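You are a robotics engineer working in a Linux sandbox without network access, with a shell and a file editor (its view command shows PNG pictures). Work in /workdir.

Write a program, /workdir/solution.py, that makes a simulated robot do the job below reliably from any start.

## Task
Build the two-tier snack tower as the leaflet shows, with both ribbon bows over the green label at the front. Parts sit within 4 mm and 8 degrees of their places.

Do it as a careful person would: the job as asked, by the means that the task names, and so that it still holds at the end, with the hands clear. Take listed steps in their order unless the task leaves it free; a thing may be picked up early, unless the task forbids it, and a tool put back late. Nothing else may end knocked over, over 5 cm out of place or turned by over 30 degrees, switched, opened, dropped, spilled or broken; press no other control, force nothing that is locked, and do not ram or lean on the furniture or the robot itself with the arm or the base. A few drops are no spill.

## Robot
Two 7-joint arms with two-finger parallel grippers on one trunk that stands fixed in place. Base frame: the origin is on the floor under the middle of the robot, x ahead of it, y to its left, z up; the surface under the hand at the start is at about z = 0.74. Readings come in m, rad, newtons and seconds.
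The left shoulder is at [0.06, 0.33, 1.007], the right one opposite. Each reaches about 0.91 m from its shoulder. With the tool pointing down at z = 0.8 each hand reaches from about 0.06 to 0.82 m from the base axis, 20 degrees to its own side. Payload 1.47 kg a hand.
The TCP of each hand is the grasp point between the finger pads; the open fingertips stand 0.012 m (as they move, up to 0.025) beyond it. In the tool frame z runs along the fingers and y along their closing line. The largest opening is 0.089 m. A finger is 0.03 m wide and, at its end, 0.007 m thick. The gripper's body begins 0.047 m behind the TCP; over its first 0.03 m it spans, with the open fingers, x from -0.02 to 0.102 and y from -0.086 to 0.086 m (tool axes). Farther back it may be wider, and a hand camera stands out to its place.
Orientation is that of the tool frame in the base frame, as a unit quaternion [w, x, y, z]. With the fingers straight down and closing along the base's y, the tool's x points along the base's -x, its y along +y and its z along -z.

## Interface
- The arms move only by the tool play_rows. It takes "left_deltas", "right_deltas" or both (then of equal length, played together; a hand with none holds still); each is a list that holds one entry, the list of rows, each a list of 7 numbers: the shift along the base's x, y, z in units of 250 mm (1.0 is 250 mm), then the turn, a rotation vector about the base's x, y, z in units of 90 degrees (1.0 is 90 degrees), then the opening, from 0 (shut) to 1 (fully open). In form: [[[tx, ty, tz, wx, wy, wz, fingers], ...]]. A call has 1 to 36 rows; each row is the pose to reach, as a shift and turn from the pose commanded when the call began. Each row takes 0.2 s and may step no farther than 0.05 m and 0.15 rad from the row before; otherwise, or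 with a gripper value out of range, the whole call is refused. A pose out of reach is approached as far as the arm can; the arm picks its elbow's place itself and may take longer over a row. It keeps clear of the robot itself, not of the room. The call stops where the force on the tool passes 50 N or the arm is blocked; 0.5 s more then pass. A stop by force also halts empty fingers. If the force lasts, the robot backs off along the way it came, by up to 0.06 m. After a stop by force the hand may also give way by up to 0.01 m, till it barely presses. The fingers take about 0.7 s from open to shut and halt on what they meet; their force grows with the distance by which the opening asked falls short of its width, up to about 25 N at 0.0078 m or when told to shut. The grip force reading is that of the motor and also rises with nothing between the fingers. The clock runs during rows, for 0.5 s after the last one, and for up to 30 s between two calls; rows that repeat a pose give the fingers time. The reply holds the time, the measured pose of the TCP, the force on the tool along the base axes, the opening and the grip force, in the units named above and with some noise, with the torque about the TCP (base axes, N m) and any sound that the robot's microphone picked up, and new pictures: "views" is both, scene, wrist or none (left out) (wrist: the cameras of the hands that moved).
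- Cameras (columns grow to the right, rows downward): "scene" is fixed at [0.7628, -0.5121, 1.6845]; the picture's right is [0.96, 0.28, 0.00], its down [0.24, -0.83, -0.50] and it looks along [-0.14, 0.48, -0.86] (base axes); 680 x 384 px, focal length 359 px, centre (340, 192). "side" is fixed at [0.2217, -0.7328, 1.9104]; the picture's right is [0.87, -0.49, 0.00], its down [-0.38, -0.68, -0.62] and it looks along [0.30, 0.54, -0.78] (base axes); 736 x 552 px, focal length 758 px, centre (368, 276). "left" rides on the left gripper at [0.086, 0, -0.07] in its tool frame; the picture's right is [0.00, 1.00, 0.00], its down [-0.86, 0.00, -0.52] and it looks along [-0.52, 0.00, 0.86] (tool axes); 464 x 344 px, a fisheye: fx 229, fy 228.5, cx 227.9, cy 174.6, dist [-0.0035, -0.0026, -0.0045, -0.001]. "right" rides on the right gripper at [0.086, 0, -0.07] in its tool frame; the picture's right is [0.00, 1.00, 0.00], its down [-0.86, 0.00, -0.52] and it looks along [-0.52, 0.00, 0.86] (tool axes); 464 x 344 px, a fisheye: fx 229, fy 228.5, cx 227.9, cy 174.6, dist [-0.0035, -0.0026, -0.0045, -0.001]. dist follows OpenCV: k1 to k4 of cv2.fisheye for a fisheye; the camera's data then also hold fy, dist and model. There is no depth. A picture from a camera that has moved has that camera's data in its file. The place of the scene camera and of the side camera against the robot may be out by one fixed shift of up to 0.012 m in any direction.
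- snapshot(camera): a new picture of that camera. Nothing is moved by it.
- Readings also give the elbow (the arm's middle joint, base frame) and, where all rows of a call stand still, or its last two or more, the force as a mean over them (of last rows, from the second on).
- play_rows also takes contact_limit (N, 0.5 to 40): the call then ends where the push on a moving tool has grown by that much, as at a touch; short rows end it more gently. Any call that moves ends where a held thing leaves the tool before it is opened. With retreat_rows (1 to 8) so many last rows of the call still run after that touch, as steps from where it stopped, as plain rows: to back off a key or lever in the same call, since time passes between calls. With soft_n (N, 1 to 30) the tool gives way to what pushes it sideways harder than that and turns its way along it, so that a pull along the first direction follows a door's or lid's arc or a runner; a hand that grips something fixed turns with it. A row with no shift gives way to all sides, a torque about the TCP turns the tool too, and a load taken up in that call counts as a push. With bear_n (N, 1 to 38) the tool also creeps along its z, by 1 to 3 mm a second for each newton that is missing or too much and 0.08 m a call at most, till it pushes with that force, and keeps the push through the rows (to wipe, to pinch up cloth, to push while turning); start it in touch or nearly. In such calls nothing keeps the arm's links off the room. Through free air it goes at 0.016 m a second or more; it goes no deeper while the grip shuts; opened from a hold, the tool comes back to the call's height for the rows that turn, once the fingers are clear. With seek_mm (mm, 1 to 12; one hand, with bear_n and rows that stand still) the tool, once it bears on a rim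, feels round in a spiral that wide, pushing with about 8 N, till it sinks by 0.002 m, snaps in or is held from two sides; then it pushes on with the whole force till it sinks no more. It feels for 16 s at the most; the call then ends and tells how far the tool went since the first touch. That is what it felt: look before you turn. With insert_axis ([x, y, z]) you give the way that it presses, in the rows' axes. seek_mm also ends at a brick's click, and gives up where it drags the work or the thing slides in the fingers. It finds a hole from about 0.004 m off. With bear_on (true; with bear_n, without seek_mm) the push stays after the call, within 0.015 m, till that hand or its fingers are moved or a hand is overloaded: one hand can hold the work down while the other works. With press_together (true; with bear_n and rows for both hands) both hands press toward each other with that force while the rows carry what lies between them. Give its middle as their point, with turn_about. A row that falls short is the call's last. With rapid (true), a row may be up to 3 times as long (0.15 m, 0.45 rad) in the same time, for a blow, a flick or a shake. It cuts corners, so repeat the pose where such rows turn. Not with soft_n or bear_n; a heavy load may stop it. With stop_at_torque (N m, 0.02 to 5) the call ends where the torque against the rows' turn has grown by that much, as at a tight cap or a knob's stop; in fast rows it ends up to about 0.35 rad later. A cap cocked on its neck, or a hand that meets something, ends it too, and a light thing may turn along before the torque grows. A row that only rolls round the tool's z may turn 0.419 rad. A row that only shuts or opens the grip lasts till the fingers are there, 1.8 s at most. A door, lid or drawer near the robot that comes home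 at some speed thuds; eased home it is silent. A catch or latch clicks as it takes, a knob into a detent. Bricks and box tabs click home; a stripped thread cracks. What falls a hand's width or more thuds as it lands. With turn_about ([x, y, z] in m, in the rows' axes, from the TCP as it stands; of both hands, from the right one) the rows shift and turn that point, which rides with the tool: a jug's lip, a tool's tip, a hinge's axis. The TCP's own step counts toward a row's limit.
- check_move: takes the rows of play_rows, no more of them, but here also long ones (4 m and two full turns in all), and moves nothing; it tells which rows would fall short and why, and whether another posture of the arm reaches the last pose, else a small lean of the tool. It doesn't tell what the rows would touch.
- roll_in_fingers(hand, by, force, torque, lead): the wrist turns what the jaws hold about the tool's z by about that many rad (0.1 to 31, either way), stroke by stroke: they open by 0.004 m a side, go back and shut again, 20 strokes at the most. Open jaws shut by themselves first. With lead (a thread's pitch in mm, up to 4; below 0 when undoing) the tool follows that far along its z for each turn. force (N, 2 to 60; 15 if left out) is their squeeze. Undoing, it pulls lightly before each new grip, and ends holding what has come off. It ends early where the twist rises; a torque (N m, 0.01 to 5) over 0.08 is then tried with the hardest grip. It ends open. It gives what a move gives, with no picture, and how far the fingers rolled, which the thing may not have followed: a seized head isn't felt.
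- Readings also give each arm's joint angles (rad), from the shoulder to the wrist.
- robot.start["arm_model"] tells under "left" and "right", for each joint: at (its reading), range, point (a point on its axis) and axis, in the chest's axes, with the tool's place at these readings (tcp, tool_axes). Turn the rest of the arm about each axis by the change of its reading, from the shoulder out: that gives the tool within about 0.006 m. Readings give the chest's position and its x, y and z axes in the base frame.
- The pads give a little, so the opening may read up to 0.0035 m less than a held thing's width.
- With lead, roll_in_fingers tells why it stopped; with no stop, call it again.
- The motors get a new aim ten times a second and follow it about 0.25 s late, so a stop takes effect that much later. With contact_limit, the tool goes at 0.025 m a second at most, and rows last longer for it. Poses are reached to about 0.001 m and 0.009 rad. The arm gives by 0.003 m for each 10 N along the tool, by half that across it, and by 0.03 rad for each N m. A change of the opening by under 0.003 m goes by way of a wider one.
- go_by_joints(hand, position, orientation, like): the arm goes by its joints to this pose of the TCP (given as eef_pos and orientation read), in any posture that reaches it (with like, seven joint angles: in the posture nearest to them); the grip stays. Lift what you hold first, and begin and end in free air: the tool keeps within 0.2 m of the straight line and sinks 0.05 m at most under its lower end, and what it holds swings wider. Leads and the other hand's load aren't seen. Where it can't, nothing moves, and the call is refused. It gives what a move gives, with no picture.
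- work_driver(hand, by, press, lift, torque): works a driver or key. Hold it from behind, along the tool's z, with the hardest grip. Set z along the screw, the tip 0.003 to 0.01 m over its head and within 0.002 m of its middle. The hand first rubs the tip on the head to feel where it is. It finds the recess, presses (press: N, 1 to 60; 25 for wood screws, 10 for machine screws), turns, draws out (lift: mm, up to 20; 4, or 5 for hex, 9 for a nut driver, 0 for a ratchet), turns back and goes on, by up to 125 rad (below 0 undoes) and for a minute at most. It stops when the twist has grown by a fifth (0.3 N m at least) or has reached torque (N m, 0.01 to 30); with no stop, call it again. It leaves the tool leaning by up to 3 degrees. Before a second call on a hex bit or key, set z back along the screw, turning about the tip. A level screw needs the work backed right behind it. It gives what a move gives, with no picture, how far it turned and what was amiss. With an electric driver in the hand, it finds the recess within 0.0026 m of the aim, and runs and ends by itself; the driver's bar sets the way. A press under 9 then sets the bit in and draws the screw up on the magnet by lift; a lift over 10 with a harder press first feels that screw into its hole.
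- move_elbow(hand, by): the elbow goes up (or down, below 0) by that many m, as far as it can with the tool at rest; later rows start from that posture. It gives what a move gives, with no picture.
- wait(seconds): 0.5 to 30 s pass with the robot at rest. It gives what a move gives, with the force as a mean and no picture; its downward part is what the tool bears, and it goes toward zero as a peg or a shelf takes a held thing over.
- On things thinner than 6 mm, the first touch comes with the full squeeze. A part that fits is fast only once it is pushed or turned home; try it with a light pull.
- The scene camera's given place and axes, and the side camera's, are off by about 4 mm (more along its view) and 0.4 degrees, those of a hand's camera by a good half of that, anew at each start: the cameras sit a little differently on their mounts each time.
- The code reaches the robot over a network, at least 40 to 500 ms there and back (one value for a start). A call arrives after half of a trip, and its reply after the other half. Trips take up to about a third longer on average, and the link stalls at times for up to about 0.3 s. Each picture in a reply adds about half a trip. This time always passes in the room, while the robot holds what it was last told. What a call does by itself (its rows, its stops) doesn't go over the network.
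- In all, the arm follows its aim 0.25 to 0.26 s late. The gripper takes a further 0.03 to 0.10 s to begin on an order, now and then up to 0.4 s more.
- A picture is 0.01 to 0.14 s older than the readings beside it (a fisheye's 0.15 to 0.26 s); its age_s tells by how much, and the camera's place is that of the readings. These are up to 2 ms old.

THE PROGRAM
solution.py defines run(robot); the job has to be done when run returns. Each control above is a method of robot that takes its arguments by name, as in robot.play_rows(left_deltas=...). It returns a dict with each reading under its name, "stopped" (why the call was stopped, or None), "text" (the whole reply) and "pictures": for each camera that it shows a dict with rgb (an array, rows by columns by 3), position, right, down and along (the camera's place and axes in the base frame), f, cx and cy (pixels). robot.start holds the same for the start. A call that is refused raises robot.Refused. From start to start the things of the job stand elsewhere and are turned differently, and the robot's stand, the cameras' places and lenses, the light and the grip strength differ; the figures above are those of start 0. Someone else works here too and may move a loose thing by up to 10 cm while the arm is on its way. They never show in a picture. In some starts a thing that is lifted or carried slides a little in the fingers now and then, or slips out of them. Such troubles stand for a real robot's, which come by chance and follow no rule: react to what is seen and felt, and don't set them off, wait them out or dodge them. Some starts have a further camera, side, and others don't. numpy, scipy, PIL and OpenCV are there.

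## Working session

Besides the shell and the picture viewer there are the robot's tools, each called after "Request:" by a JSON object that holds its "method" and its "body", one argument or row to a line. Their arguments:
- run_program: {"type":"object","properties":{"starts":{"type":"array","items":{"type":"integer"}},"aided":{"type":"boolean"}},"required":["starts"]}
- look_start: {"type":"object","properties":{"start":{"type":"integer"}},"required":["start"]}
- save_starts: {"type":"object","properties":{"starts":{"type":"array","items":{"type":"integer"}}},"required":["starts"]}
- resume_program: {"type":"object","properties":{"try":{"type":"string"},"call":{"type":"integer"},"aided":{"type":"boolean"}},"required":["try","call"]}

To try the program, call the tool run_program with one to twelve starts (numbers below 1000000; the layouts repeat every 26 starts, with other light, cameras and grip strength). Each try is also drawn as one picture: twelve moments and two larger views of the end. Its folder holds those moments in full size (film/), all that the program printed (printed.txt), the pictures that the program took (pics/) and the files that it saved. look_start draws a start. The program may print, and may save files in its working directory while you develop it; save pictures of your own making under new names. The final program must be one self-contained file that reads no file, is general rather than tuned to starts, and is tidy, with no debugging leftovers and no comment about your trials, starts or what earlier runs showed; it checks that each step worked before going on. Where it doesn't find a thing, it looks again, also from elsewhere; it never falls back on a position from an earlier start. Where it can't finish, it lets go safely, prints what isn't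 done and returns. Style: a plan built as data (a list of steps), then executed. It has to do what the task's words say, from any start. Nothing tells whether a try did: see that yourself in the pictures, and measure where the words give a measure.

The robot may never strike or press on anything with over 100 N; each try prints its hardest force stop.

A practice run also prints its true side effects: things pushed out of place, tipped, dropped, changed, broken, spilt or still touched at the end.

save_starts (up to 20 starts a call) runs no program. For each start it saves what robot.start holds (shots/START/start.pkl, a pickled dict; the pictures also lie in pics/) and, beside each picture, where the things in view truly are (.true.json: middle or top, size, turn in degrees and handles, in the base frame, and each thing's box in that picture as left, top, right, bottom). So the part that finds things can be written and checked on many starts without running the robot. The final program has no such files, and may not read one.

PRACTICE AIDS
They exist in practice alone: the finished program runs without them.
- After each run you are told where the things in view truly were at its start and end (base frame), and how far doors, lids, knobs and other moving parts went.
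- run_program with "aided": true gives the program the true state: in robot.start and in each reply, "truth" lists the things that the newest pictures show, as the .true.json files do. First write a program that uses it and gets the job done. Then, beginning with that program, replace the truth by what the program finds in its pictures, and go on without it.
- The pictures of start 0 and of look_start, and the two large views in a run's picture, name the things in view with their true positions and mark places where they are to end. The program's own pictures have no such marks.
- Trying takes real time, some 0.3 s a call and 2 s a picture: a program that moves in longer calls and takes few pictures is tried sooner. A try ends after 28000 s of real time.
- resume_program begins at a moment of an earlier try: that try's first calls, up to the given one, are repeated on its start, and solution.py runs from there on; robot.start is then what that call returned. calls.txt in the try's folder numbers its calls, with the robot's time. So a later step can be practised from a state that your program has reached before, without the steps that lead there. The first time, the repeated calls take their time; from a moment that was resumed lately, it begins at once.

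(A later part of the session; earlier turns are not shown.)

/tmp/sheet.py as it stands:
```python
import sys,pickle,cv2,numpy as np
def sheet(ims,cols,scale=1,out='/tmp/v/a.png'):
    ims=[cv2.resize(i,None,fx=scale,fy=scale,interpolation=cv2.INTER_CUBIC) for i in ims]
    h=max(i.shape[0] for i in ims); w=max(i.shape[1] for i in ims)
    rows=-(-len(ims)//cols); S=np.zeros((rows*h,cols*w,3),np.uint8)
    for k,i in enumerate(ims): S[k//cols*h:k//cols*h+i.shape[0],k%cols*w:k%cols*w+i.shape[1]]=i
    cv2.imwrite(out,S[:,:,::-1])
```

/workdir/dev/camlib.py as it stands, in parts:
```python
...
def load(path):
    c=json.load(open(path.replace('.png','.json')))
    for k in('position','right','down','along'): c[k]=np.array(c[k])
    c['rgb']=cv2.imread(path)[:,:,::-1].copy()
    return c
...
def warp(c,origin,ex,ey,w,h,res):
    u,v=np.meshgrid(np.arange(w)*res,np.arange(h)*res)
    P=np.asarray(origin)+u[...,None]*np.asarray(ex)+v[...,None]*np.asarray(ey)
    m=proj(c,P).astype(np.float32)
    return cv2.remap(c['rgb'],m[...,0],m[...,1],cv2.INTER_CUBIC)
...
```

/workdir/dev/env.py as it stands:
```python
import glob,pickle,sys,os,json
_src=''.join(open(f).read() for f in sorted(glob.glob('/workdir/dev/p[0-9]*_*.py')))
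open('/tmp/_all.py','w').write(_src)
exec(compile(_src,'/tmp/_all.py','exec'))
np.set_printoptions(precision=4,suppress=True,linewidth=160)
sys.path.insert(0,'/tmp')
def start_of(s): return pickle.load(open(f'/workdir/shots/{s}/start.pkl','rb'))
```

Request:
{"method": "run_program", "body": {
  "starts": [0,7,25],
  "aided": true
}}

```text
start 0: the program ran to its end; ended at 31 s after 22 calls; force stops 0; side effects: none; picture: runs/010_start0/film.png
truly, at the start (base frame, m): tower base middle [0.564, 0.008, 0.765], turned -90.0 degrees; pandan wafer pack middle [0.772, 0.279, 0.795], turned -174.0 degrees; chocolate wafer pack middle [0.459, 0.226, 0.795], turned -43.0 degrees; pandan wafer pack middle [0.539, 0.165, 0.795], turned -174.0 degrees; chocolate wafer pack middle [0.729, 0.337, 0.795], turned -132.0 degrees; pandan wafer pack middle [0.75, -0.05, 0.795], turned -63.0 degrees; chocolate wafer pack middle [0.601, 0.326, 0.795], turned 176.0 degrees; pandan wafer pack middle [0.488, 0.314, 0.795], turned 128.0 degrees; chocolate wafer pack middle [0.844, 0.248, 0.786], turned 34.0 degrees; toffee bar middle [0.571, 0.268, 0.784], turned 11.0 degrees; toffee bar middle [0.411, 0.42, 0.775], turned -76.0 degrees; toffee bar middle [0.334, 0.076, 0.775], turned 148.0 degrees; toffee bar middle [0.665, 0.161, 0.784], turned 156.0 degrees; card column middle [0.504, -0.159, 0.796], turned 47.0 degrees; upper tier middle [0.69, -0.2, 0.799], turned -90.0 degrees; large ribbon hoop middle [0.58, -0.34, 0.762], turned -90.0 degrees
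truly, at the end (base frame, m): tower base middle [0.564, 0.008, 0.765], turned -90.0 degrees; pandan wafer pack middle [0.772, 0.279, 0.795], turned -174.0 degrees; chocolate wafer pack middle [0.459, 0.226, 0.795], turned -43.0 degrees; pandan wafer pack middle [0.539, 0.165, 0.795], turned -174.0 degrees; chocolate wafer pack middle [0.729, 0.337, 0.795], turned -131.0 degrees; pandan wafer pack middle [0.75, -0.05, 0.795], turned -63.0 degrees; chocolate wafer pack middle [0.601, 0.326, 0.795], turned 176.0 degrees; pandan wafer pack middle [0.488, 0.314, 0.795], turned 128.0 degrees; chocolate wafer pack middle [0.844, 0.248, 0.786], turned 34.0 degrees; toffee bar middle [0.571, 0.268, 0.784], turned 11.0 degrees; toffee bar middle [0.411, 0.42, 0.775], turned -76.0 degrees; toffee bar middle [0.334, 0.076, 0.775], turned 148.0 degrees; toffee bar middle [0.665, 0.161, 0.784], turned 156.0 degrees; card column middle [0.504, -0.159, 0.796], turned 47.0 degrees; upper tier middle [0.69, -0.2, 0.799], turned -90.0 degrees; large ribbon hoop middle [0.581, -0.342, 0.762], turned -91.0 degrees
bow 11.3 [ 0.4823 -0.3387  0.7777] 0.074 [0.1 0.8 0.1] None []
shut 13.2 [ 0.4824 -0.339   0.7779] 0.0581 [ 0.7 -0.5  0. ] None []
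lifted 14.5 [ 0.4838 -0.3392  0.8567] 0.0581 [-0.1 -0.1 -0.2] None []
down 28.4 [ 0.4828 -0.3408  0.7777] 0.0581 [-0.4 -0.4  0. ] stopped in row 1 (right hand): the force on the tool changed by as much as was asked; the commanded pose now lies on the row's line, as far along as the tool got []

start 7: the program ran to its end; ended at 79 s after 35 calls; force stops 0; side effects: none; picture: runs/010_start7/film.png
truly, at the start (base frame, m): tower base middle [0.595, -0.01, 0.765], turned -90.0 degrees; pandan wafer pack middle [0.733, 0.098, 0.795], turned -90.0 degrees; chocolate wafer pack middle [0.584, 0.306, 0.795], turned 180.0 degrees; pandan wafer pack middle [0.75, 0.483, 0.786], turned 116.0 degrees; chocolate wafer pack middle [0.649, 0.234, 0.795], turned 131.0 degrees; pandan wafer pack middle [0.601, 0.181, 0.795], turned -12.0 degrees; chocolate wafer pack middle [0.655, 0.465, 0.786], turned -155.0 degrees; pandan wafer pack middle [0.505, 0.205, 0.795], turned 130.0 degrees; chocolate wafer pack middle [0.833, 0.355, 0.751], turned -87.0 degrees; toffee bar middle [0.505, 0.312, 0.784], turned 49.0 degrees; toffee bar middle [0.474, 0.382, 0.784], turned -156.0 degrees; toffee bar middle [0.648, 0.348, 0.784], turned -55.0 degrees; toffee bar middle [0.606, 0.248, 0.784], turned 96.0 degrees; card column middle [0.503, -0.177, 0.796], turned -168.0 degrees; upper tier middle [0.69, -0.2, 0.799], turned -90.0 degrees; large ribbon hoop middle [0.581, -0.34, 0.762], turned -90.0 degrees
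truly, at the end (base frame, m): tower base middle [0.595, -0.01, 0.765], turned -90.0 degrees; pandan wafer pack middle [0.733, 0.098, 0.795], turned -90.0 degrees; chocolate wafer pack middle [0.584, 0.306, 0.795], turned 180.0 degrees; pandan wafer pack middle [0.75, 0.483, 0.786], turned 116.0 degrees; chocolate wafer pack middle [0.649, 0.234, 0.795], turned 131.0 degrees; pandan wafer pack middle [0.601, 0.181, 0.795], turned -12.0 degrees; chocolate wafer pack middle [0.655, 0.465, 0.786], turned -155.0 degrees; pandan wafer pack middle [0.505, 0.205, 0.795], turned 130.0 degrees; chocolate wafer pack middle [0.833, 0.355, 0.751], turned -87.0 degrees; toffee bar middle [0.505, 0.312, 0.784], turned 49.0 degrees; toffee bar middle [0.475, 0.383, 0.784], turned -157.0 degrees; toffee bar middle [0.648, 0.348, 0.784], turned -55.0 degrees; toffee bar middle [0.606, 0.248, 0.784], turned 96.0 degrees; card column middle [0.503, -0.177, 0.796], turned -168.0 degrees; upper tier middle [0.692, -0.199, 0.799], turned -90.0 degrees; large ribbon hoop middle [0.581, -0.34, 0.762], turned -90.0 degrees
top shut 15.9 [ 0.729  -0.3555  0.8166] 0.0141 [ 1.1 -0.1 -0.1] None []
topdown 44.4 [ 0.7271 -0.3536  0.8163] 0.0141 [-0.8 -0.2  2.1] stopped in row 2 (right hand): the force on the tool changed by as much as was asked; the commanded pose now lies on the row's line, as far along as the tool got []
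tier 56.2 [ 0.6884 -0.1991  0.8407] 0.0261 [ 0.6 -0.6  0.6] None []
the left arm found no free way

start 25: the program crashed; ended at 23 s after 15 calls; force stops 0; side effects: none; picture: runs/010_start25/film.png
truly, at the start (base frame, m): tower base middle [0.595, 0.04, 0.765], turned -90.0 degrees; pandan wafer pack middle [0.773, 0.331, 0.795], turned -142.0 degrees; chocolate wafer pack middle [0.615, 0.176, 0.795], turned 11.0 degrees; pandan wafer pack middle [0.855, 0.427, 0.759], turned -9.0 degrees; chocolate wafer pack middle [0.669, 0.201, 0.795], turned 168.0 degrees; pandan wafer pack middle [0.753, 0.253, 0.795], turned -70.0 degrees; chocolate wafer pack middle [0.505, 0.538, 0.759], turned 170.0 degrees; pandan wafer pack middle [0.458, 0.285, 0.795], turned -54.0 degrees; chocolate wafer pack middle [0.385, 0.225, 0.751], turned -99.0 degrees; toffee bar middle [0.698, 0.521, 0.775], turned -93.0 degrees; toffee bar middle [0.606, 0.386, 0.784], turned -99.0 degrees; toffee bar middle [0.461, 0.384, 0.784], turned 15.0 degrees; toffee bar middle [0.737, 0.097, 0.784], turned 43.0 degrees; card column middle [0.475, -0.155, 0.796], turned 160.0 degrees; upper tier middle [0.69, -0.15, 0.799], turned -90.0 degrees; large ribbon hoop middle [0.581, -0.29, 0.762], turned -90.0 degrees
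truly, at the end (base frame, m): tower base middle [0.595, 0.04, 0.765], turned -90.0 degrees; pandan wafer pack middle [0.773, 0.331, 0.795], turned -142.0 degrees; chocolate wafer pack middle [0.615, 0.176, 0.795], turned 11.0 degrees; pandan wafer pack middle [0.855, 0.427, 0.759], turned -9.0 degrees; chocolate wafer pack middle [0.669, 0.201, 0.795], turned 168.0 degrees; pandan wafer pack middle [0.753, 0.253, 0.795], turned -70.0 degrees; chocolate wafer pack middle [0.505, 0.538, 0.759], turned 170.0 degrees; pandan wafer pack middle [0.594, 0.107, 0.809], turned 0.0 degrees; chocolate wafer pack middle [0.385, 0.225, 0.751], turned -99.0 degrees; toffee bar middle [0.698, 0.521, 0.775], turned -93.0 degrees; toffee bar middle [0.606, 0.386, 0.784], turned -99.0 degrees; toffee bar middle [0.461, 0.384, 0.784], turned 15.0 degrees; toffee bar middle [0.737, 0.097, 0.784], turned 43.0 degrees; card column middle [0.475, -0.155, 0.796], turned 160.0 degrees; upper tier middle [0.69, -0.15, 0.799], turned -90.0 degrees; large ribbon hoop middle [0.581, -0.29, 0.762], turned -90.0 degrees
{'name': 'pandan wafer pack', 'centre': [0.458, 0.285, 0.795], 'size': [0.038, 0.022, 0.092], 'yaw': -54.0, 'tilt': 0, 'foot_top_z': [0.749, 0.841]}
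held 13.2 [0.4568 0.2849 0.8448] 0.0216 [0.  0.3 0. ] None []
in 21.2 [0.5943 0.1063 0.8586] 0.0216 [-0.3 -0.8  0.8] stopped in row 2 (left hand): the force on the tool changed by as much as was asked; the commanded pose now lies on the row's line, as far along as the tool got []
Traceback (most recent call last):
  File "solution.py", line 431, in run
    pick('pandan wafer pack',0,.022,.092)
    ~~~~^^^^^^^^^^^^^^^^^^^^^^^^^^^^^^^^^
  File "solution.py", line 425, in pick
    c=min((t for t in robot.start['truth'] if t['name']==name and abs(t['size'][2]-ht)<.002 and t['centre'][0]<.7 and (name,*t['centre']) not in used),key=lambda t:np.linalg.norm(np.array(t['centre'])-base)); used.append((name,*c['centre']))
ValueError: min() iterable argument is empty
```

```bash
cd /workdir; sed -i "s/c=min((t for t in robot.start\['truth'\] if t\['name'\]==name and/c=min((t for t in robot.start['truth'] if t['name'][-4:]==name[-4:] and/" /tmp/exp2.py; cat dev/p1_geometry.py dev/p2_robot.py dev/p3_hand.py /tmp/exp2.py > solution.py; ls runs/010_start7; python3 - <<'E'
import sys;sys.path.insert(0,'/tmp')
from sheet import *
ims=[]
import os
for n in('0/bowB','0/bowD','0/bowside','7/topside','7/topside2','7/topside3','7/tierside','7/tierside2','25/held1','25/over0'):
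    if not os.path.exists(f'runs/010_start{n}.pkl'): continue
    p=pickle.load(open(f'runs/010_start{n}.pkl','rb'))
    ims.append(p[0]['rgb']); print(n,p[1][:3,3])
sheet(ims,3,1.35)
E
```

```text
calls.txt
film
film.png
pics
printed.txt
solution.py
tierside.pkl
topC.pkl
topside.pkl
topside2.pkl
topside3.pkl
0/bowB [ 0.4823 -0.3387  0.7777]
0/bowD [ 0.4838 -0.3392  0.8567]
0/bowside [ 0.4199 -0.0502  1.08  ]
7/topside [0.4811 0.0192 1.0794]
7/topside2 [0.4794 0.0192 1.0795]
7/topside3 [0.4803 0.0206 1.0795]
7/tierside [ 0.4803 -0.0298  1.1003]
25/held1 [ 0.2897 -0.3295  1.0268]
25/over0 [ 0.2898 -0.3296  1.0268]
```

View /tmp/v/a.png

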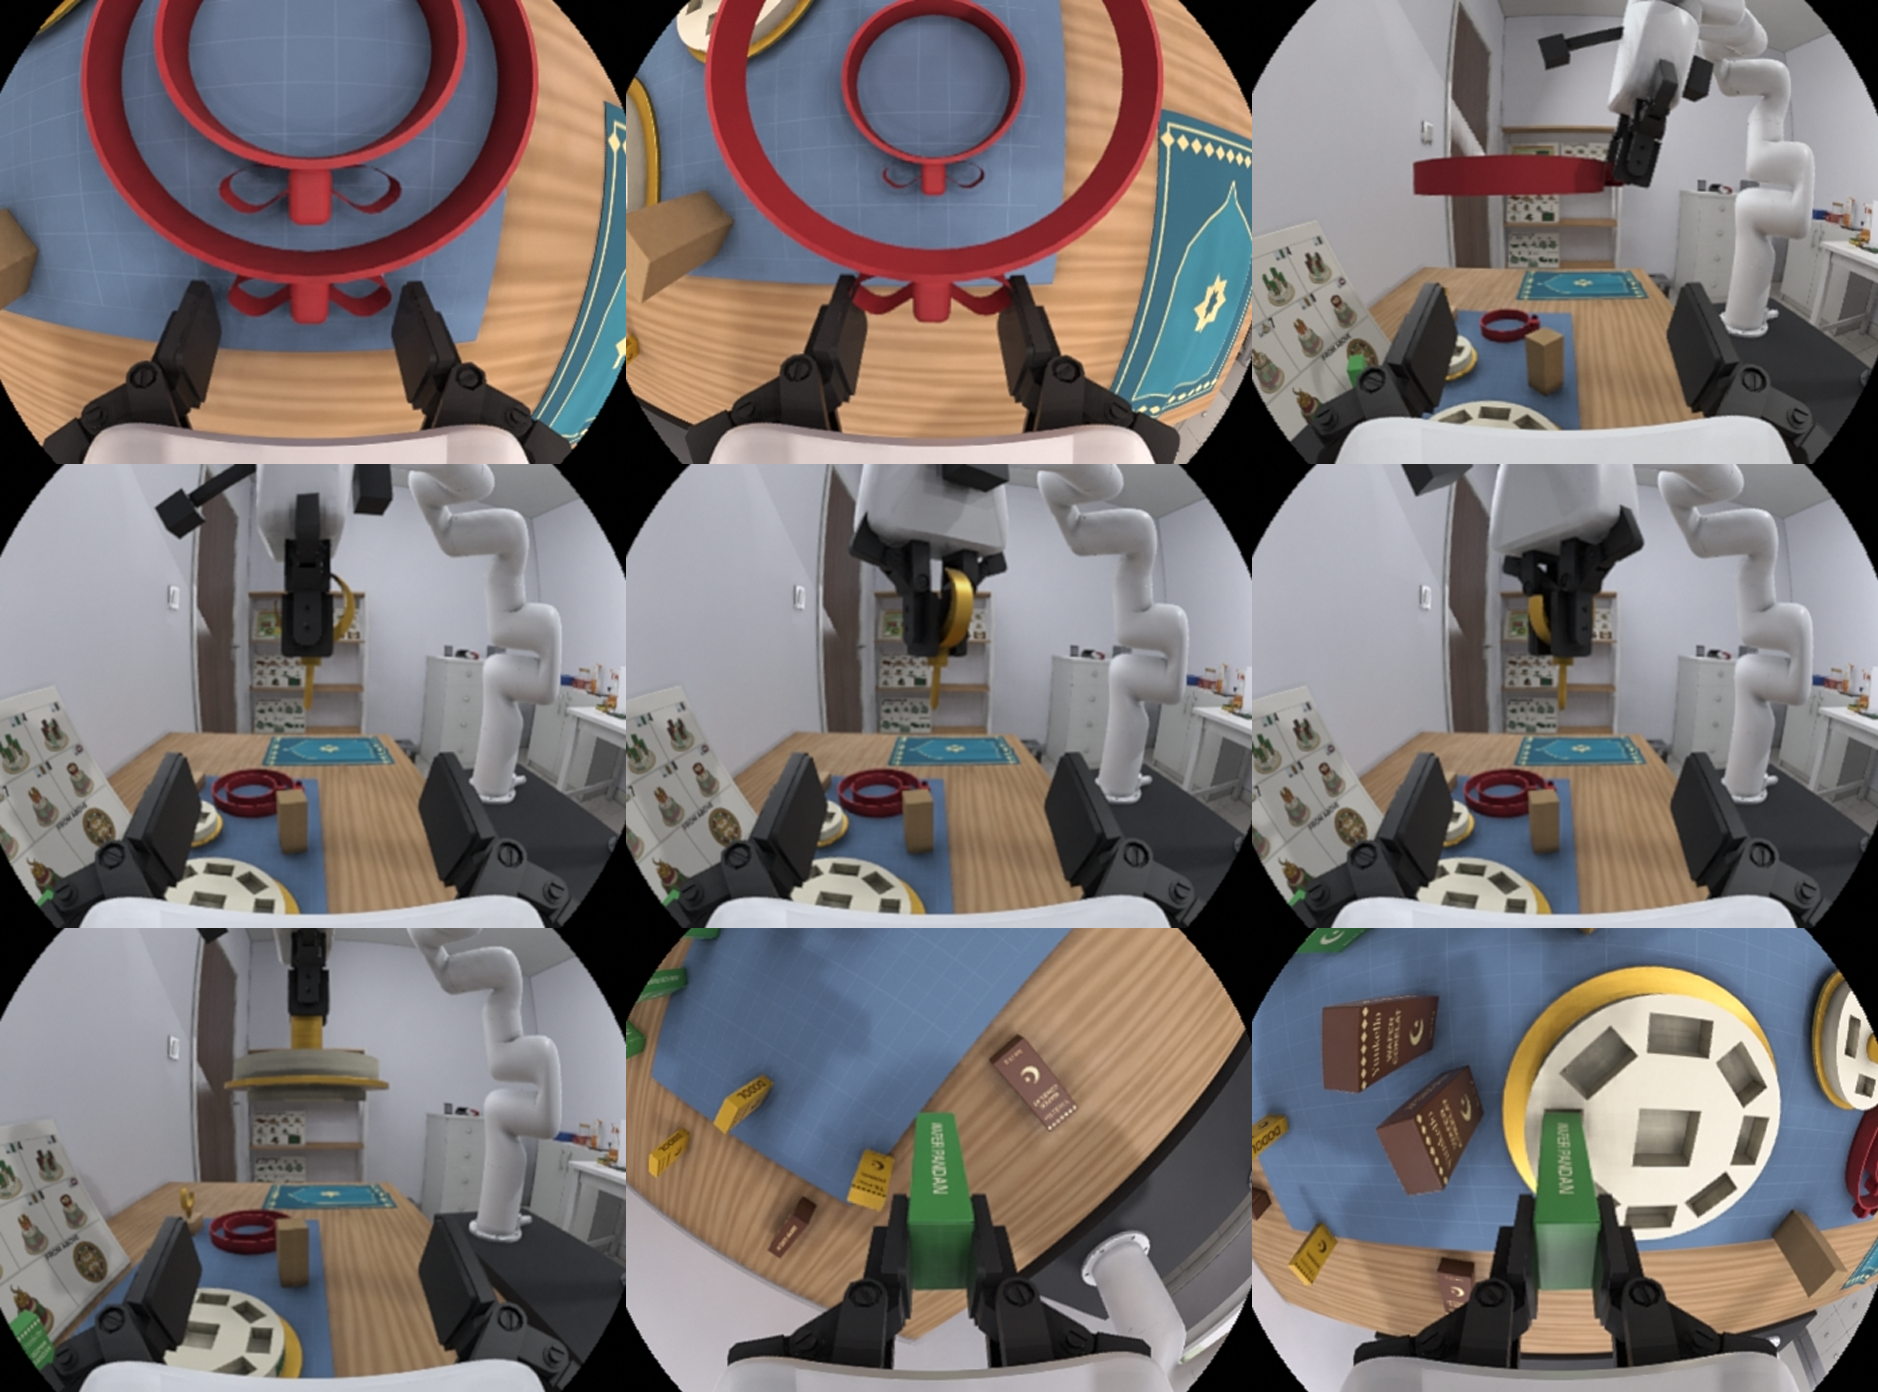

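Request:
{"method": "run_program", "body": {
  "starts": [25],
  "aided": true
}}

```text
start 25: the program crashed; ended at 84 s after 48 calls; force stops 0; side effects: st bar1 is still touched; picture: runs/011_start25/film.png
truly, at the start (base frame, m): tower base middle [0.595, 0.04, 0.765], turned -90.0 degrees; pandan wafer pack middle [0.773, 0.331, 0.795], turned -142.0 degrees; chocolate wafer pack middle [0.615, 0.176, 0.795], turned 11.0 degrees; pandan wafer pack middle [0.855, 0.427, 0.759], turned -9.0 degrees; chocolate wafer pack middle [0.669, 0.201, 0.795], turned 168.0 degrees; pandan wafer pack middle [0.753, 0.253, 0.795], turned -70.0 degrees; chocolate wafer pack middle [0.505, 0.538, 0.759], turned 170.0 degrees; pandan wafer pack middle [0.458, 0.285, 0.795], turned -54.0 degrees; chocolate wafer pack middle [0.385, 0.225, 0.751], turned -99.0 degrees; toffee bar middle [0.698, 0.521, 0.775], turned -93.0 degrees; toffee bar middle [0.606, 0.386, 0.784], turned -99.0 degrees; toffee bar middle [0.461, 0.384, 0.784], turned 15.0 degrees; toffee bar middle [0.737, 0.097, 0.784], turned 43.0 degrees; card column middle [0.475, -0.155, 0.796], turned 160.0 degrees; upper tier middle [0.69, -0.15, 0.799], turned -90.0 degrees; large ribbon hoop middle [0.581, -0.29, 0.762], turned -90.0 degrees
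truly, at the end (base frame, m): tower base middle [0.589, 0.016, 0.765], turned -84.0 degrees; pandan wafer pack middle [0.773, 0.331, 0.795], turned -142.0 degrees; chocolate wafer pack middle [0.583, 0.081, 0.809], turned 6.0 degrees; pandan wafer pack middle [0.855, 0.427, 0.759], turned -9.0 degrees; chocolate wafer pack middle [0.546, 0.088, 0.827], turned -132.0 degrees; pandan wafer pack middle [0.753, 0.253, 0.795], turned -70.0 degrees; chocolate wafer pack middle [0.505, 0.538, 0.759], turned 170.0 degrees; pandan wafer pack middle [0.458, 0.285, 0.795], turned -54.0 degrees; chocolate wafer pack middle [0.385, 0.225, 0.751], turned -99.0 degrees; toffee bar middle [0.698, 0.521, 0.775], turned -93.0 degrees; toffee bar middle [0.606, 0.386, 0.896], turned -99.0 degrees; toffee bar middle [0.461, 0.384, 0.784], turned 15.0 degrees; toffee bar middle [0.737, 0.097, 0.784], turned 43.0 degrees; card column middle [0.475, -0.155, 0.796], turned 160.0 degrees; upper tier middle [0.69, -0.15, 0.799], turned -90.0 degrees; large ribbon hoop middle [0.581, -0.29, 0.762], turned -90.0 degrees
092], 'yaw': 168.0, 'tilt': 0, 'foot_top_z': [0.749, 0.841]}
held 29.8 [0.6685 0.2017 0.8467] 0.0213 [ 0.4 -0.1  1.2] None []
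in 37.1 [0.5475 0.0897 0.8806] 0.0213 [-0.2  0.7  0.7] stopped in row 1 (left hand): the force on the tool changed by as much as was asked; the commanded pose now lies on the row's line, as far along as the tool got []
seek 54.3 [0.5456 0.0864 0.8797] 0.0213 [-1.7  1.6  7.9] None []
clock: 54.3
left_eef_pos: [0.5456, 0.0864, 0.8797]
left_orientation: [0.001, 0.917, 0.399, 0.002]
left_force: [-1.7, 1.6, 7.9]
left_mean force: [-2.77, 2.02, 7.65]
left_torque: [0.11, -0.01, 0.05]
left_gripper_width: 0.0213
left_grip_force: 28.2
left_joint angles: [0.478, 0.332, -0.014, 1.874, 0.003, 0.932, 1.283]
left_elbow: [0.1887, 0.2611, 1.2666]
right_eef_pos: [0.2896, -0.3296, 1.0268]
right_orientation: [-0.002, 1.0, 0.001, 0.001]
right_force: [0.2, 0.0, 0.1]
right_mean force: [-0.01, 0.05, -0.04]
right_torque: [-0.02, 0.01, 0.01]
right_gripper_width: 0.089
right_grip_force: 0.1
right_joint angles: [0.0, -0.892, -0.002, 2.567, 0.002, 1.466, -0.003]
right_elbow: [-0.133, -0.3293, 1.234]
left joints allow a turn about the tool's z of: [4.887, -1.92]
the left tool went since the first touch: [-0.0024, -0.0029, -0.0008]
chest position: [-0.0002, 0.0002, 1.0069]
chest axes: [[1.0, 0.0, 0.0002], [0.0, 1.0, 0.0], [-0.0002, 0.0, 1.0]]
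[-0.0027 -0.0031  0.0027]
{'name': 'chocolate wafer pack', 'centre': [0.385, 0.225, 0.751], 'size': [0.038, 0.022, 0.092], 'yaw': -99.0, 'tilt': 90, 'foot_top_z': [0.74, 0.762]}
held 63.3 [0.3851 0.2242 0.8004] 0.0 [0.9 0.  0.3] None []
in 72.8 [0.6404 0.0871 0.8367] 0.0 [ 0.5  0.1 -0.1] None []
{'name': 'toffee bar', 'centre': [0.606, 0.386, 0.784], 'size': [0.032, 0.016, 0.07], 'yaw': -99.0, 'tilt': 0, 'foot_top_z': [0.749, 0.819]}
held 82.0 [0.6053 0.3867 0.8222] 0.0159 [ 0.1 -0.8 -0.7] None []
Traceback (most recent call last):
  File "solution.py", line 439, in run
    l.travel(up(p,.09),ob('left')); l.glide(up(p,.006),step=.01,rest=2); l.glide(); snap(l,'overT'); l.glide(up(p,-.04),touch=4); rep('in',l); l.glide(opening=.025); l.glide(up(p,.09))
    ~~~~~~~~^^^^^^^^^^^^^^^^^^^^^^
  File "solution.py", line 350, in travel
    raise Trouble("a pose is out of reach")
<run_path>.Trouble: a pose is out of reach
```

```bash
cd /workdir; cat runs/011_start25/printed.txt | head -8 | cut -c1-220; cat runs/011_start25/calls.txt | head -32 | tr '\n' ';'; python3 - <<'E'
import sys;sys.path.insert(0,'/tmp')
from sheet import *
ims=[]
import os
for n in('held1','over0','held2','over1','held3','over2'):
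    p=pickle.load(open(f'runs/011_start25/{n}.pkl','rb'))
    ims.append(p[0]['rgb'])
sheet(ims,3,1.2)
E
cat runs/011_start25/pics/*.json | head -c 600
```

```text
{'name': 'chocolate wafer pack', 'centre': [0.615, 0.176, 0.795], 'size': [0.038, 0.022, 0.092], 'yaw': 11.0, 'tilt': 0, 'foot_top_z': [0.749, 0.841]}
held 15.2 [0.6138 0.1766 0.8447] 0.0216 [0.4 0.1 0.2] None []
in 22.3 [0.5943 0.1063 0.8586] 0.0216 [-0.8  0.1  0.4] stopped in row 2 (left hand): the force on the tool changed by as much as was asked; the commanded pose now lies on the row's line, as far along as the tool got []
{'name': 'chocolate wafer pack', 'centre': [0.669, 0.201, 0.795], 'size': [0.038, 0.022, 0.092], 'yaw': 168.0, 'tilt': 0, 'foot_top_z': [0.749, 0.841]}
held 29.8 [0.6685 0.2017 0.8467] 0.0213 [ 0.4 -0.1  1.2] None []
in 37.1 [0.5475 0.0897 0.8806] 0.0213 [-0.2  0.7  0.7] stopped in row 1 (left hand): the force on the tool changed by as much as was asked; the commanded pose now lies on the row's line, as far along as the tool got []
seek 54.3 [0.5456 0.0864 0.8797] 0.0213 [-1.7  1.6  7.9] None []
clock: 54.3
1 3.5 s go_by_joints;2 7.2 s go_by_joints;3 10.1 s go_by_joints;4 12.1 s play_rows;5 14.0 s play_rows;6 15.2 s play_rows;7 16.8 s play_rows;8 16.8 s snapshot;9 17.8 s go_by_joints;10 19.5 s play_rows;11 20.3 s play_rows;12 20.4 s snapshot;13 22.3 s play_rows;14 23.2 s play_rows;15 24.3 s play_rows;16 25.6 s go_by_joints;17 26.8 s play_rows;18 28.8 s play_rows;19 29.8 s play_rows;20 31.3 s play_rows;21 31.4 s snapshot;22 33.5 s go_by_joints;23 35.3 s play_rows;24 36.1 s play_rows;25 36.1 s snapshot;26 37.1 s play_rows;27 54.3 s play_rows;28 56.1 s play_rows;29 57.0 s play_rows;30 58.9 s go_by_joints;31 60.1 s play_rows;32 62.1 s play_rows;{"position": [0.3123, 0.2358, 1.1681], "right":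 [-0.0001, 1.0, 0.0009], "down": [0.8565, -0.0004, 0.516], "along": [0.516, 0.0008, -0.8565], "f": 229.0, "cx": 227.9, "cy": 174.6, "fy": 228.5, "dist": [-0.0035, -0.0026, -0.0045, -0.001], "model": "fisheye", "age_s": 0.174}{"position": [0.3646, -0.1085, 1.1138], "right": [0.0004, 1.0, 0.0], "down": [0.8568, -0.0003, 0.5156], "along": [0.5156, -0.0002, -0.8568], "f": 229.0, "cx": 227.9, "cy": 174.6, "fy": 228.5, "dist": [-0.0035, -0.0026, -0.0045, -0.001], "model": "fisheye", "age_s": 0.168}{"position": [0.6898, -0.4459, 1.7023], "right": [0.9749
```

View /tmp/v/a.png

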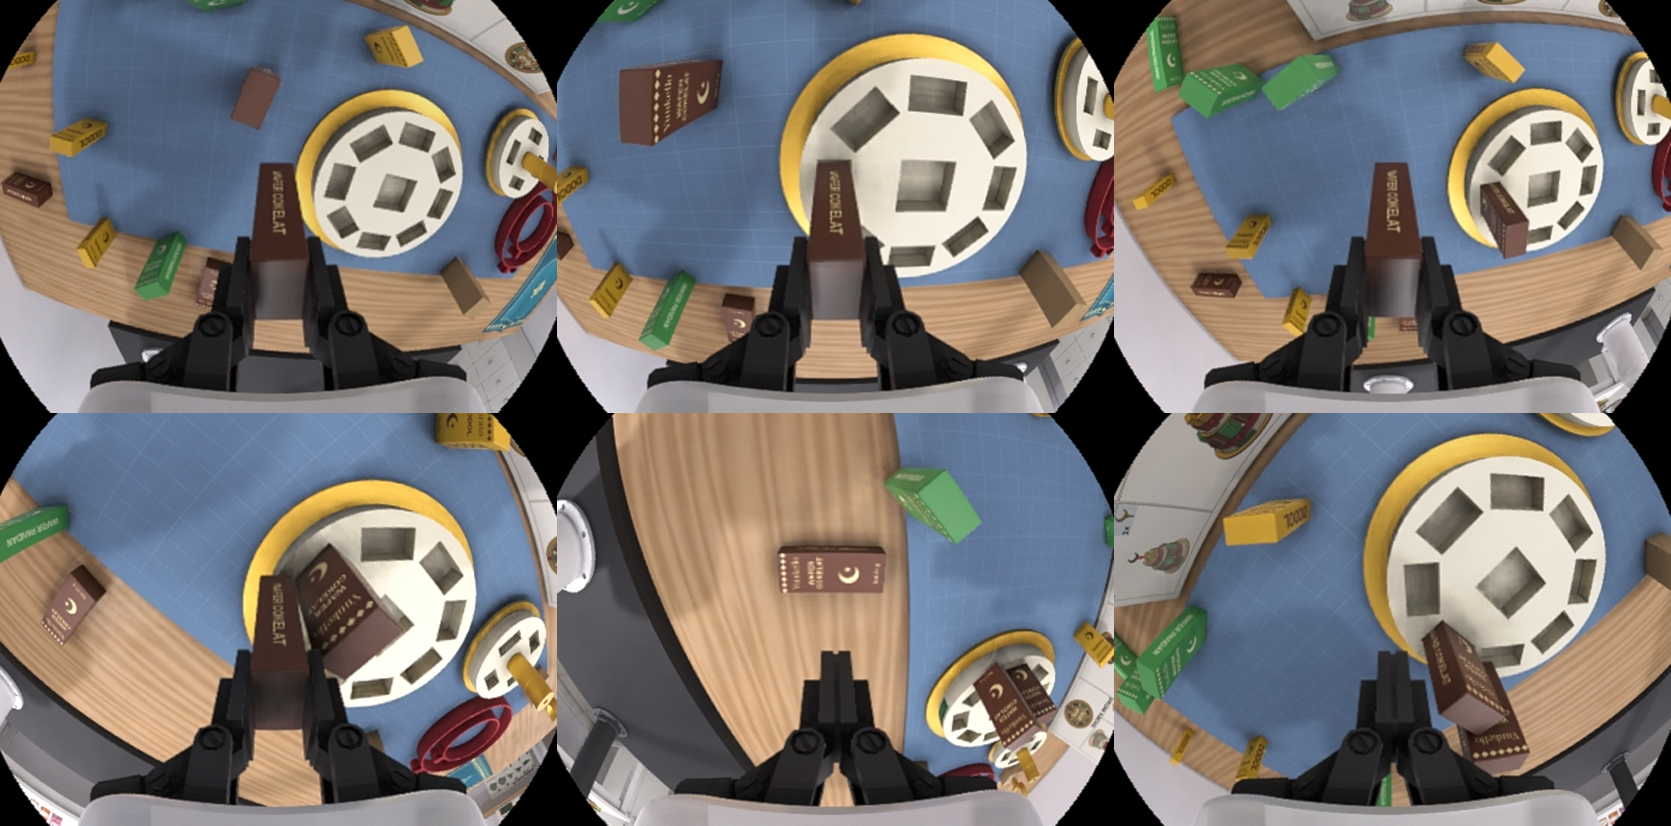

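```bash
cd /workdir/dev; python3 - <<'E'
from env import *
from camlib import *
from sheet import sheet
def L(n):
    p,t=pickle.load(open(f'../runs/{n}.pkl','rb'))
    p={k:(np.array(v) if k in('position','right','down','along') else v) for k,v in p.items()}
    return p,t
def grid(p,o,ex,ey,W,Hh,res=.0002,gain=1.6):
    im=warp(p,o,ex,ey,int(W/res),int(Hh/res),res)
    im=np.clip(im*gain,0,255).astype(np.uint8).copy()
    s=int(.01/res)
    for u in range(0,im.shape[1],s):
        for v in range(0,im.shape[0],s): cv2.circle(im,(u,v),1,(0,255,255),-1)
    return im
ims=[]
p,t=L('010_start7/topside'); ims.append(grid(p,t[:3,3]+[.04,0,.05],-X,-Z,.08,.13))
p,t=L('010_start7/topside3'); ims.append(grid(p,t[:3,3]+[.04,0,.05],-X,-Z,.08,.13))
p,t=L('010_start7/tierside'); ims.append(grid(p,t[:3,3]+[.08,0,.02],-X,-Z,.16,.13))
cv2.imwrite('/tmp/v/a.png',np.hstack(ims)[:,:,::-1])
p=pickle.load(open('../runs/004_start0/top0.pkl','rb')); p=p[0] if isinstance(p,tuple) else p
p={k:(np.array(v) if k in('position','right','down','along') else v) for k,v in p.items()}
ims=[grid(p,np.array([.727,-.355+.05,.87]),-Y,-Z,.1,.13,gain=1)]
for n in('009_start7/topC','009_start7/topA'):
    p,t=L(n); ims.append(grid(p,np.array([.78,-.355+.05,.785]),-Y,-X,.1,.13,gain=1))
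cv2.imwrite('/tmp/v/b.png',np.hstack(ims)[:,:,::-1])
E
```

```text
(no output)
```

View /tmp/v/a.png

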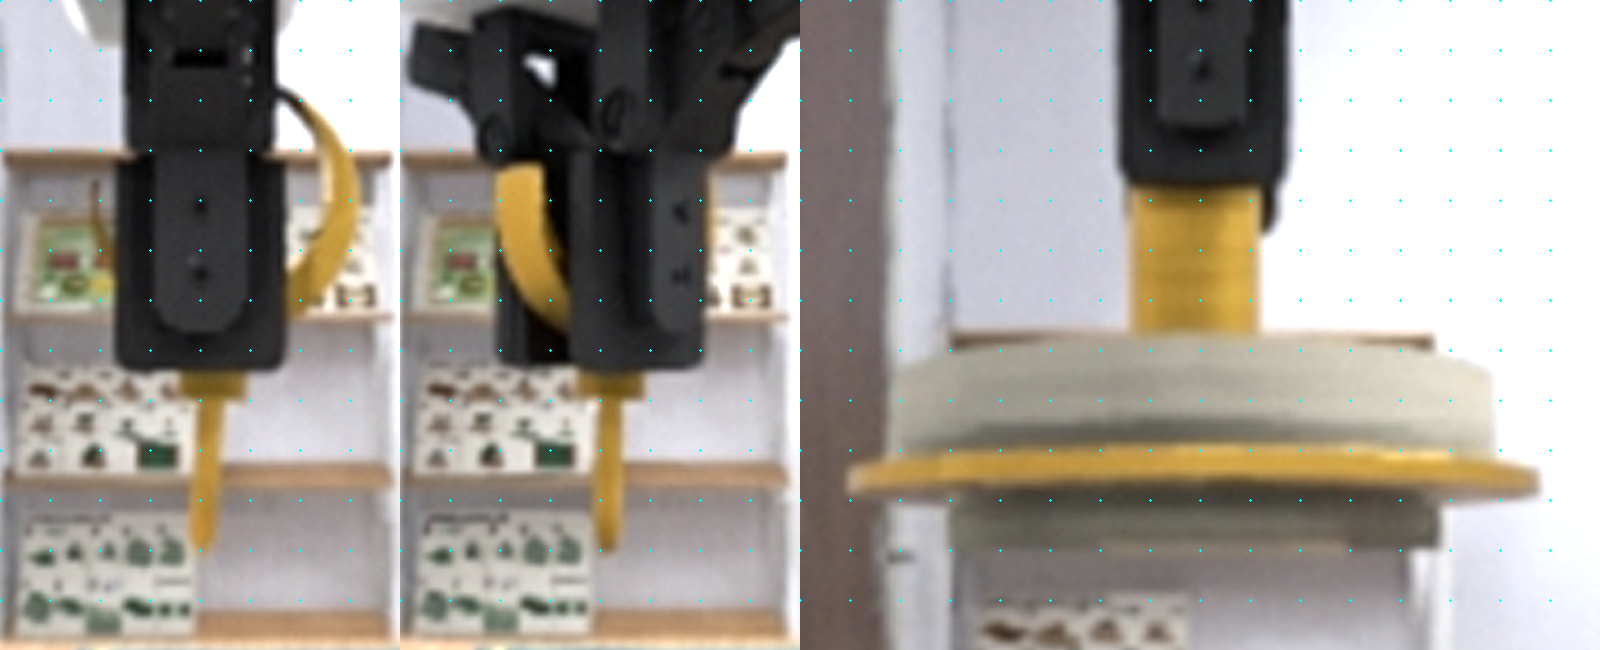

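View /tmp/v/b.png

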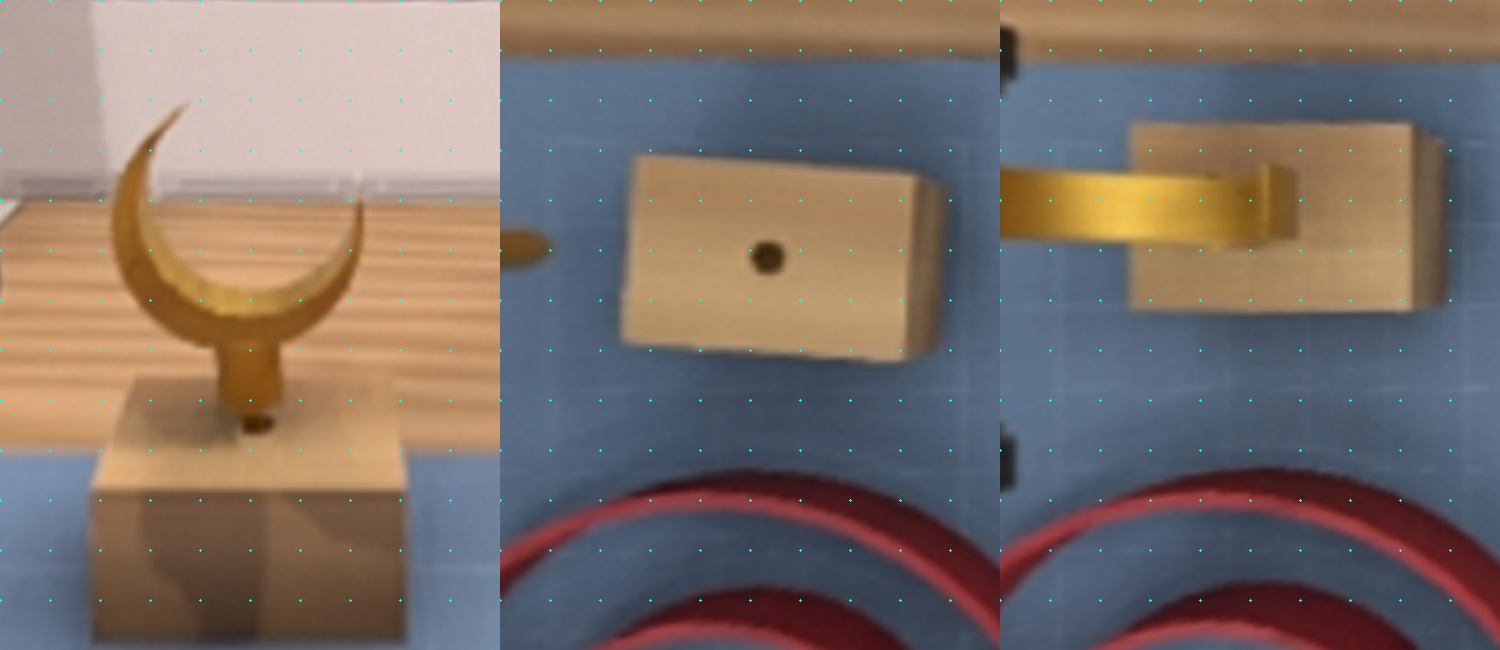

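```bash
cd /workdir/dev
python3 - <<'E'
from env import *
from camlib import proj
import matplotlib
E
python3 - <<'E'
import json,glob
for s in (4,9,3):
    for f in sorted(glob.glob(f'/workdir/shots/{s}/pics/*scene.true.json')):
        T=json.load(open(f))
        for t in T:
            if t['tilt']>0: print(s,t)
E
```

```text
Traceback (most recent call last):
  File "<stdin>", line 3, in <module>
ModuleNotFoundError: No module named 'matplotlib'
Traceback (most recent call last):
  File "<stdin>", line 6, in <module>
TypeError: string indices must be integers, not 'str'
```

```bash
cd /workdir/dev; python3 - <<'E'
import json,glob
for s in (4,9,3):
    for f in sorted(glob.glob(f'/workdir/shots/{s}/pics/*scene.true.json')):
        T=json.load(open(f)); print(T.keys())
        for t in T['things']:
            if t['tilt']>0: print(s,t)
E
cat >> env.py <<'E'
def truth_of(s):
    out={}
    for f in sorted(glob.glob(f'/workdir/shots/{s%26}/pics/*.true.json')):
        for t in json.load(open(f))['things']: out[(t['name'],*np.round(t['centre'],2))]=t
    return list(out.values())
SETS={4:'007_start4',22:'007_start22',3:'008_start3',5:'008_start5',9:'008_start9',13:'008_start13',14:'008_start14',16:'008_start16',23:'008_start23'}
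def raw_views(s): return pickle.load(open(f'/workdir/runs/{SETS[s]}/views.pkl','rb'))
E
python3 - <<'E'
from env import *
from sheet import sheet
print([len(truth_of(s)) for s in range(26)])
sheet([raw_views(s)[k][2]['rgb'] for s in (22,9,14,16) for k in (0,2,11,15)],4,1.0)
E
```

```text
dict_keys(['time_s', 'things'])
4 {'name': 'pandan wafer pack', 'centre': [0.382, 0.316, 0.751], 'size': [0.038, 0.022, 0.092], 'yaw': -91.0, 'tilt': 90, 'foot_top_z': [0.74, 0.762], 'box': [247, 148, 270, 163]}
4 {'name': 'chocolate wafer pack', 'centre': [0.69, 0.593, 0.759], 'size': [0.038, 0.022, 0.092], 'yaw': -180.0, 'tilt': 90, 'foot_top_z': [0.74, 0.778], 'box': [328, 87, 336, 101]}
4 {'name': 'pandan wafer pack', 'centre': [0.688, 0.509, 0.77], 'size': [0.038, 0.022, 0.092], 'yaw': 179.0, 'tilt': 63, 'foot_top_z': [0.739, 0.801], 'box': [329, 94, 344, 120]}
4 {'name': 'toffee bar', 'centre': [0.518, 0.506, 0.748], 'size': [0.032, 0.016, 0.07], 'yaw': 5.0, 'tilt': 90, 'foot_top_z': [0.74, 0.756], 'box': [284, 110, 297, 125]}
4 {'name': 'toffee bar', 'centre': [0.835, 0.362, 0.748], 'size': [0.032, 0.016, 0.07], 'yaw': -86.0, 'tilt': 90, 'foot_top_z': [0.74, 0.756], 'box': [376, 125, 391, 136]}
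dict_keys(['time_s', 'things'])
9 {'name': 'pandan wafer pack', 'centre': [0.397, -0.072, 0.751], 'size': [0.038, 0.022, 0.092], 'yaw': 92.0, 'tilt': 90, 'foot_top_z': [0.74, 0.762], 'box': [257, 226, 289, 243]}
9 {'name': 'card column', 'centre': [0.385, 0.213, 0.76], 'size': [0.04, 0.04, 0.094], 'yaw': 75.0, 'tilt': 90, 'foot_top_z': [0.74, 0.78], 'box': [276, 155, 304, 178]}
dict_keys(['time_s', 'things'])
3 {'name': 'pandan wafer pack', 'centre': [0.852, 0.185, 0.759], 'size': [0.038, 0.022, 0.092], 'yaw': -94.0, 'tilt': 90, 'foot_top_z': [0.74, 0.778], 'box': [349, 138, 368, 155]}
3 {'name': 'chocolate wafer pack', 'centre': [0.836, 0.262, 0.759], 'size': [0.038, 0.022, 0.092], 'yaw': 161.0, 'tilt': 90, 'foot_top_z': [0.74, 0.778], 'box': [335, 125, 362, 143]}
3 {'name': 'chocolate wafer pack', 'centre': [0.779, 0.449, 0.759], 'size': [0.038, 0.022, 0.092], 'yaw': 170.0, 'tilt': 90, 'foot_top_z': [0.74, 0.778], 'box': [307, 97, 318, 120]}
3 {'name': 'chocolate wafer pack', 'centre': [0.383, 0.24, 0.759], 'size': [0.038, 0.022, 0.092], 'yaw': -92.0, 'tilt': 90, 'foot_top_z': [0.74, 0.778]}
[16, 16, 16, 16, 16, 16, 16, 16, 16, 16, 16, 16, 16, 16, 16, 16, 16, 16, 16, 16, 16, 16, 16, 16, 16, 16]
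```

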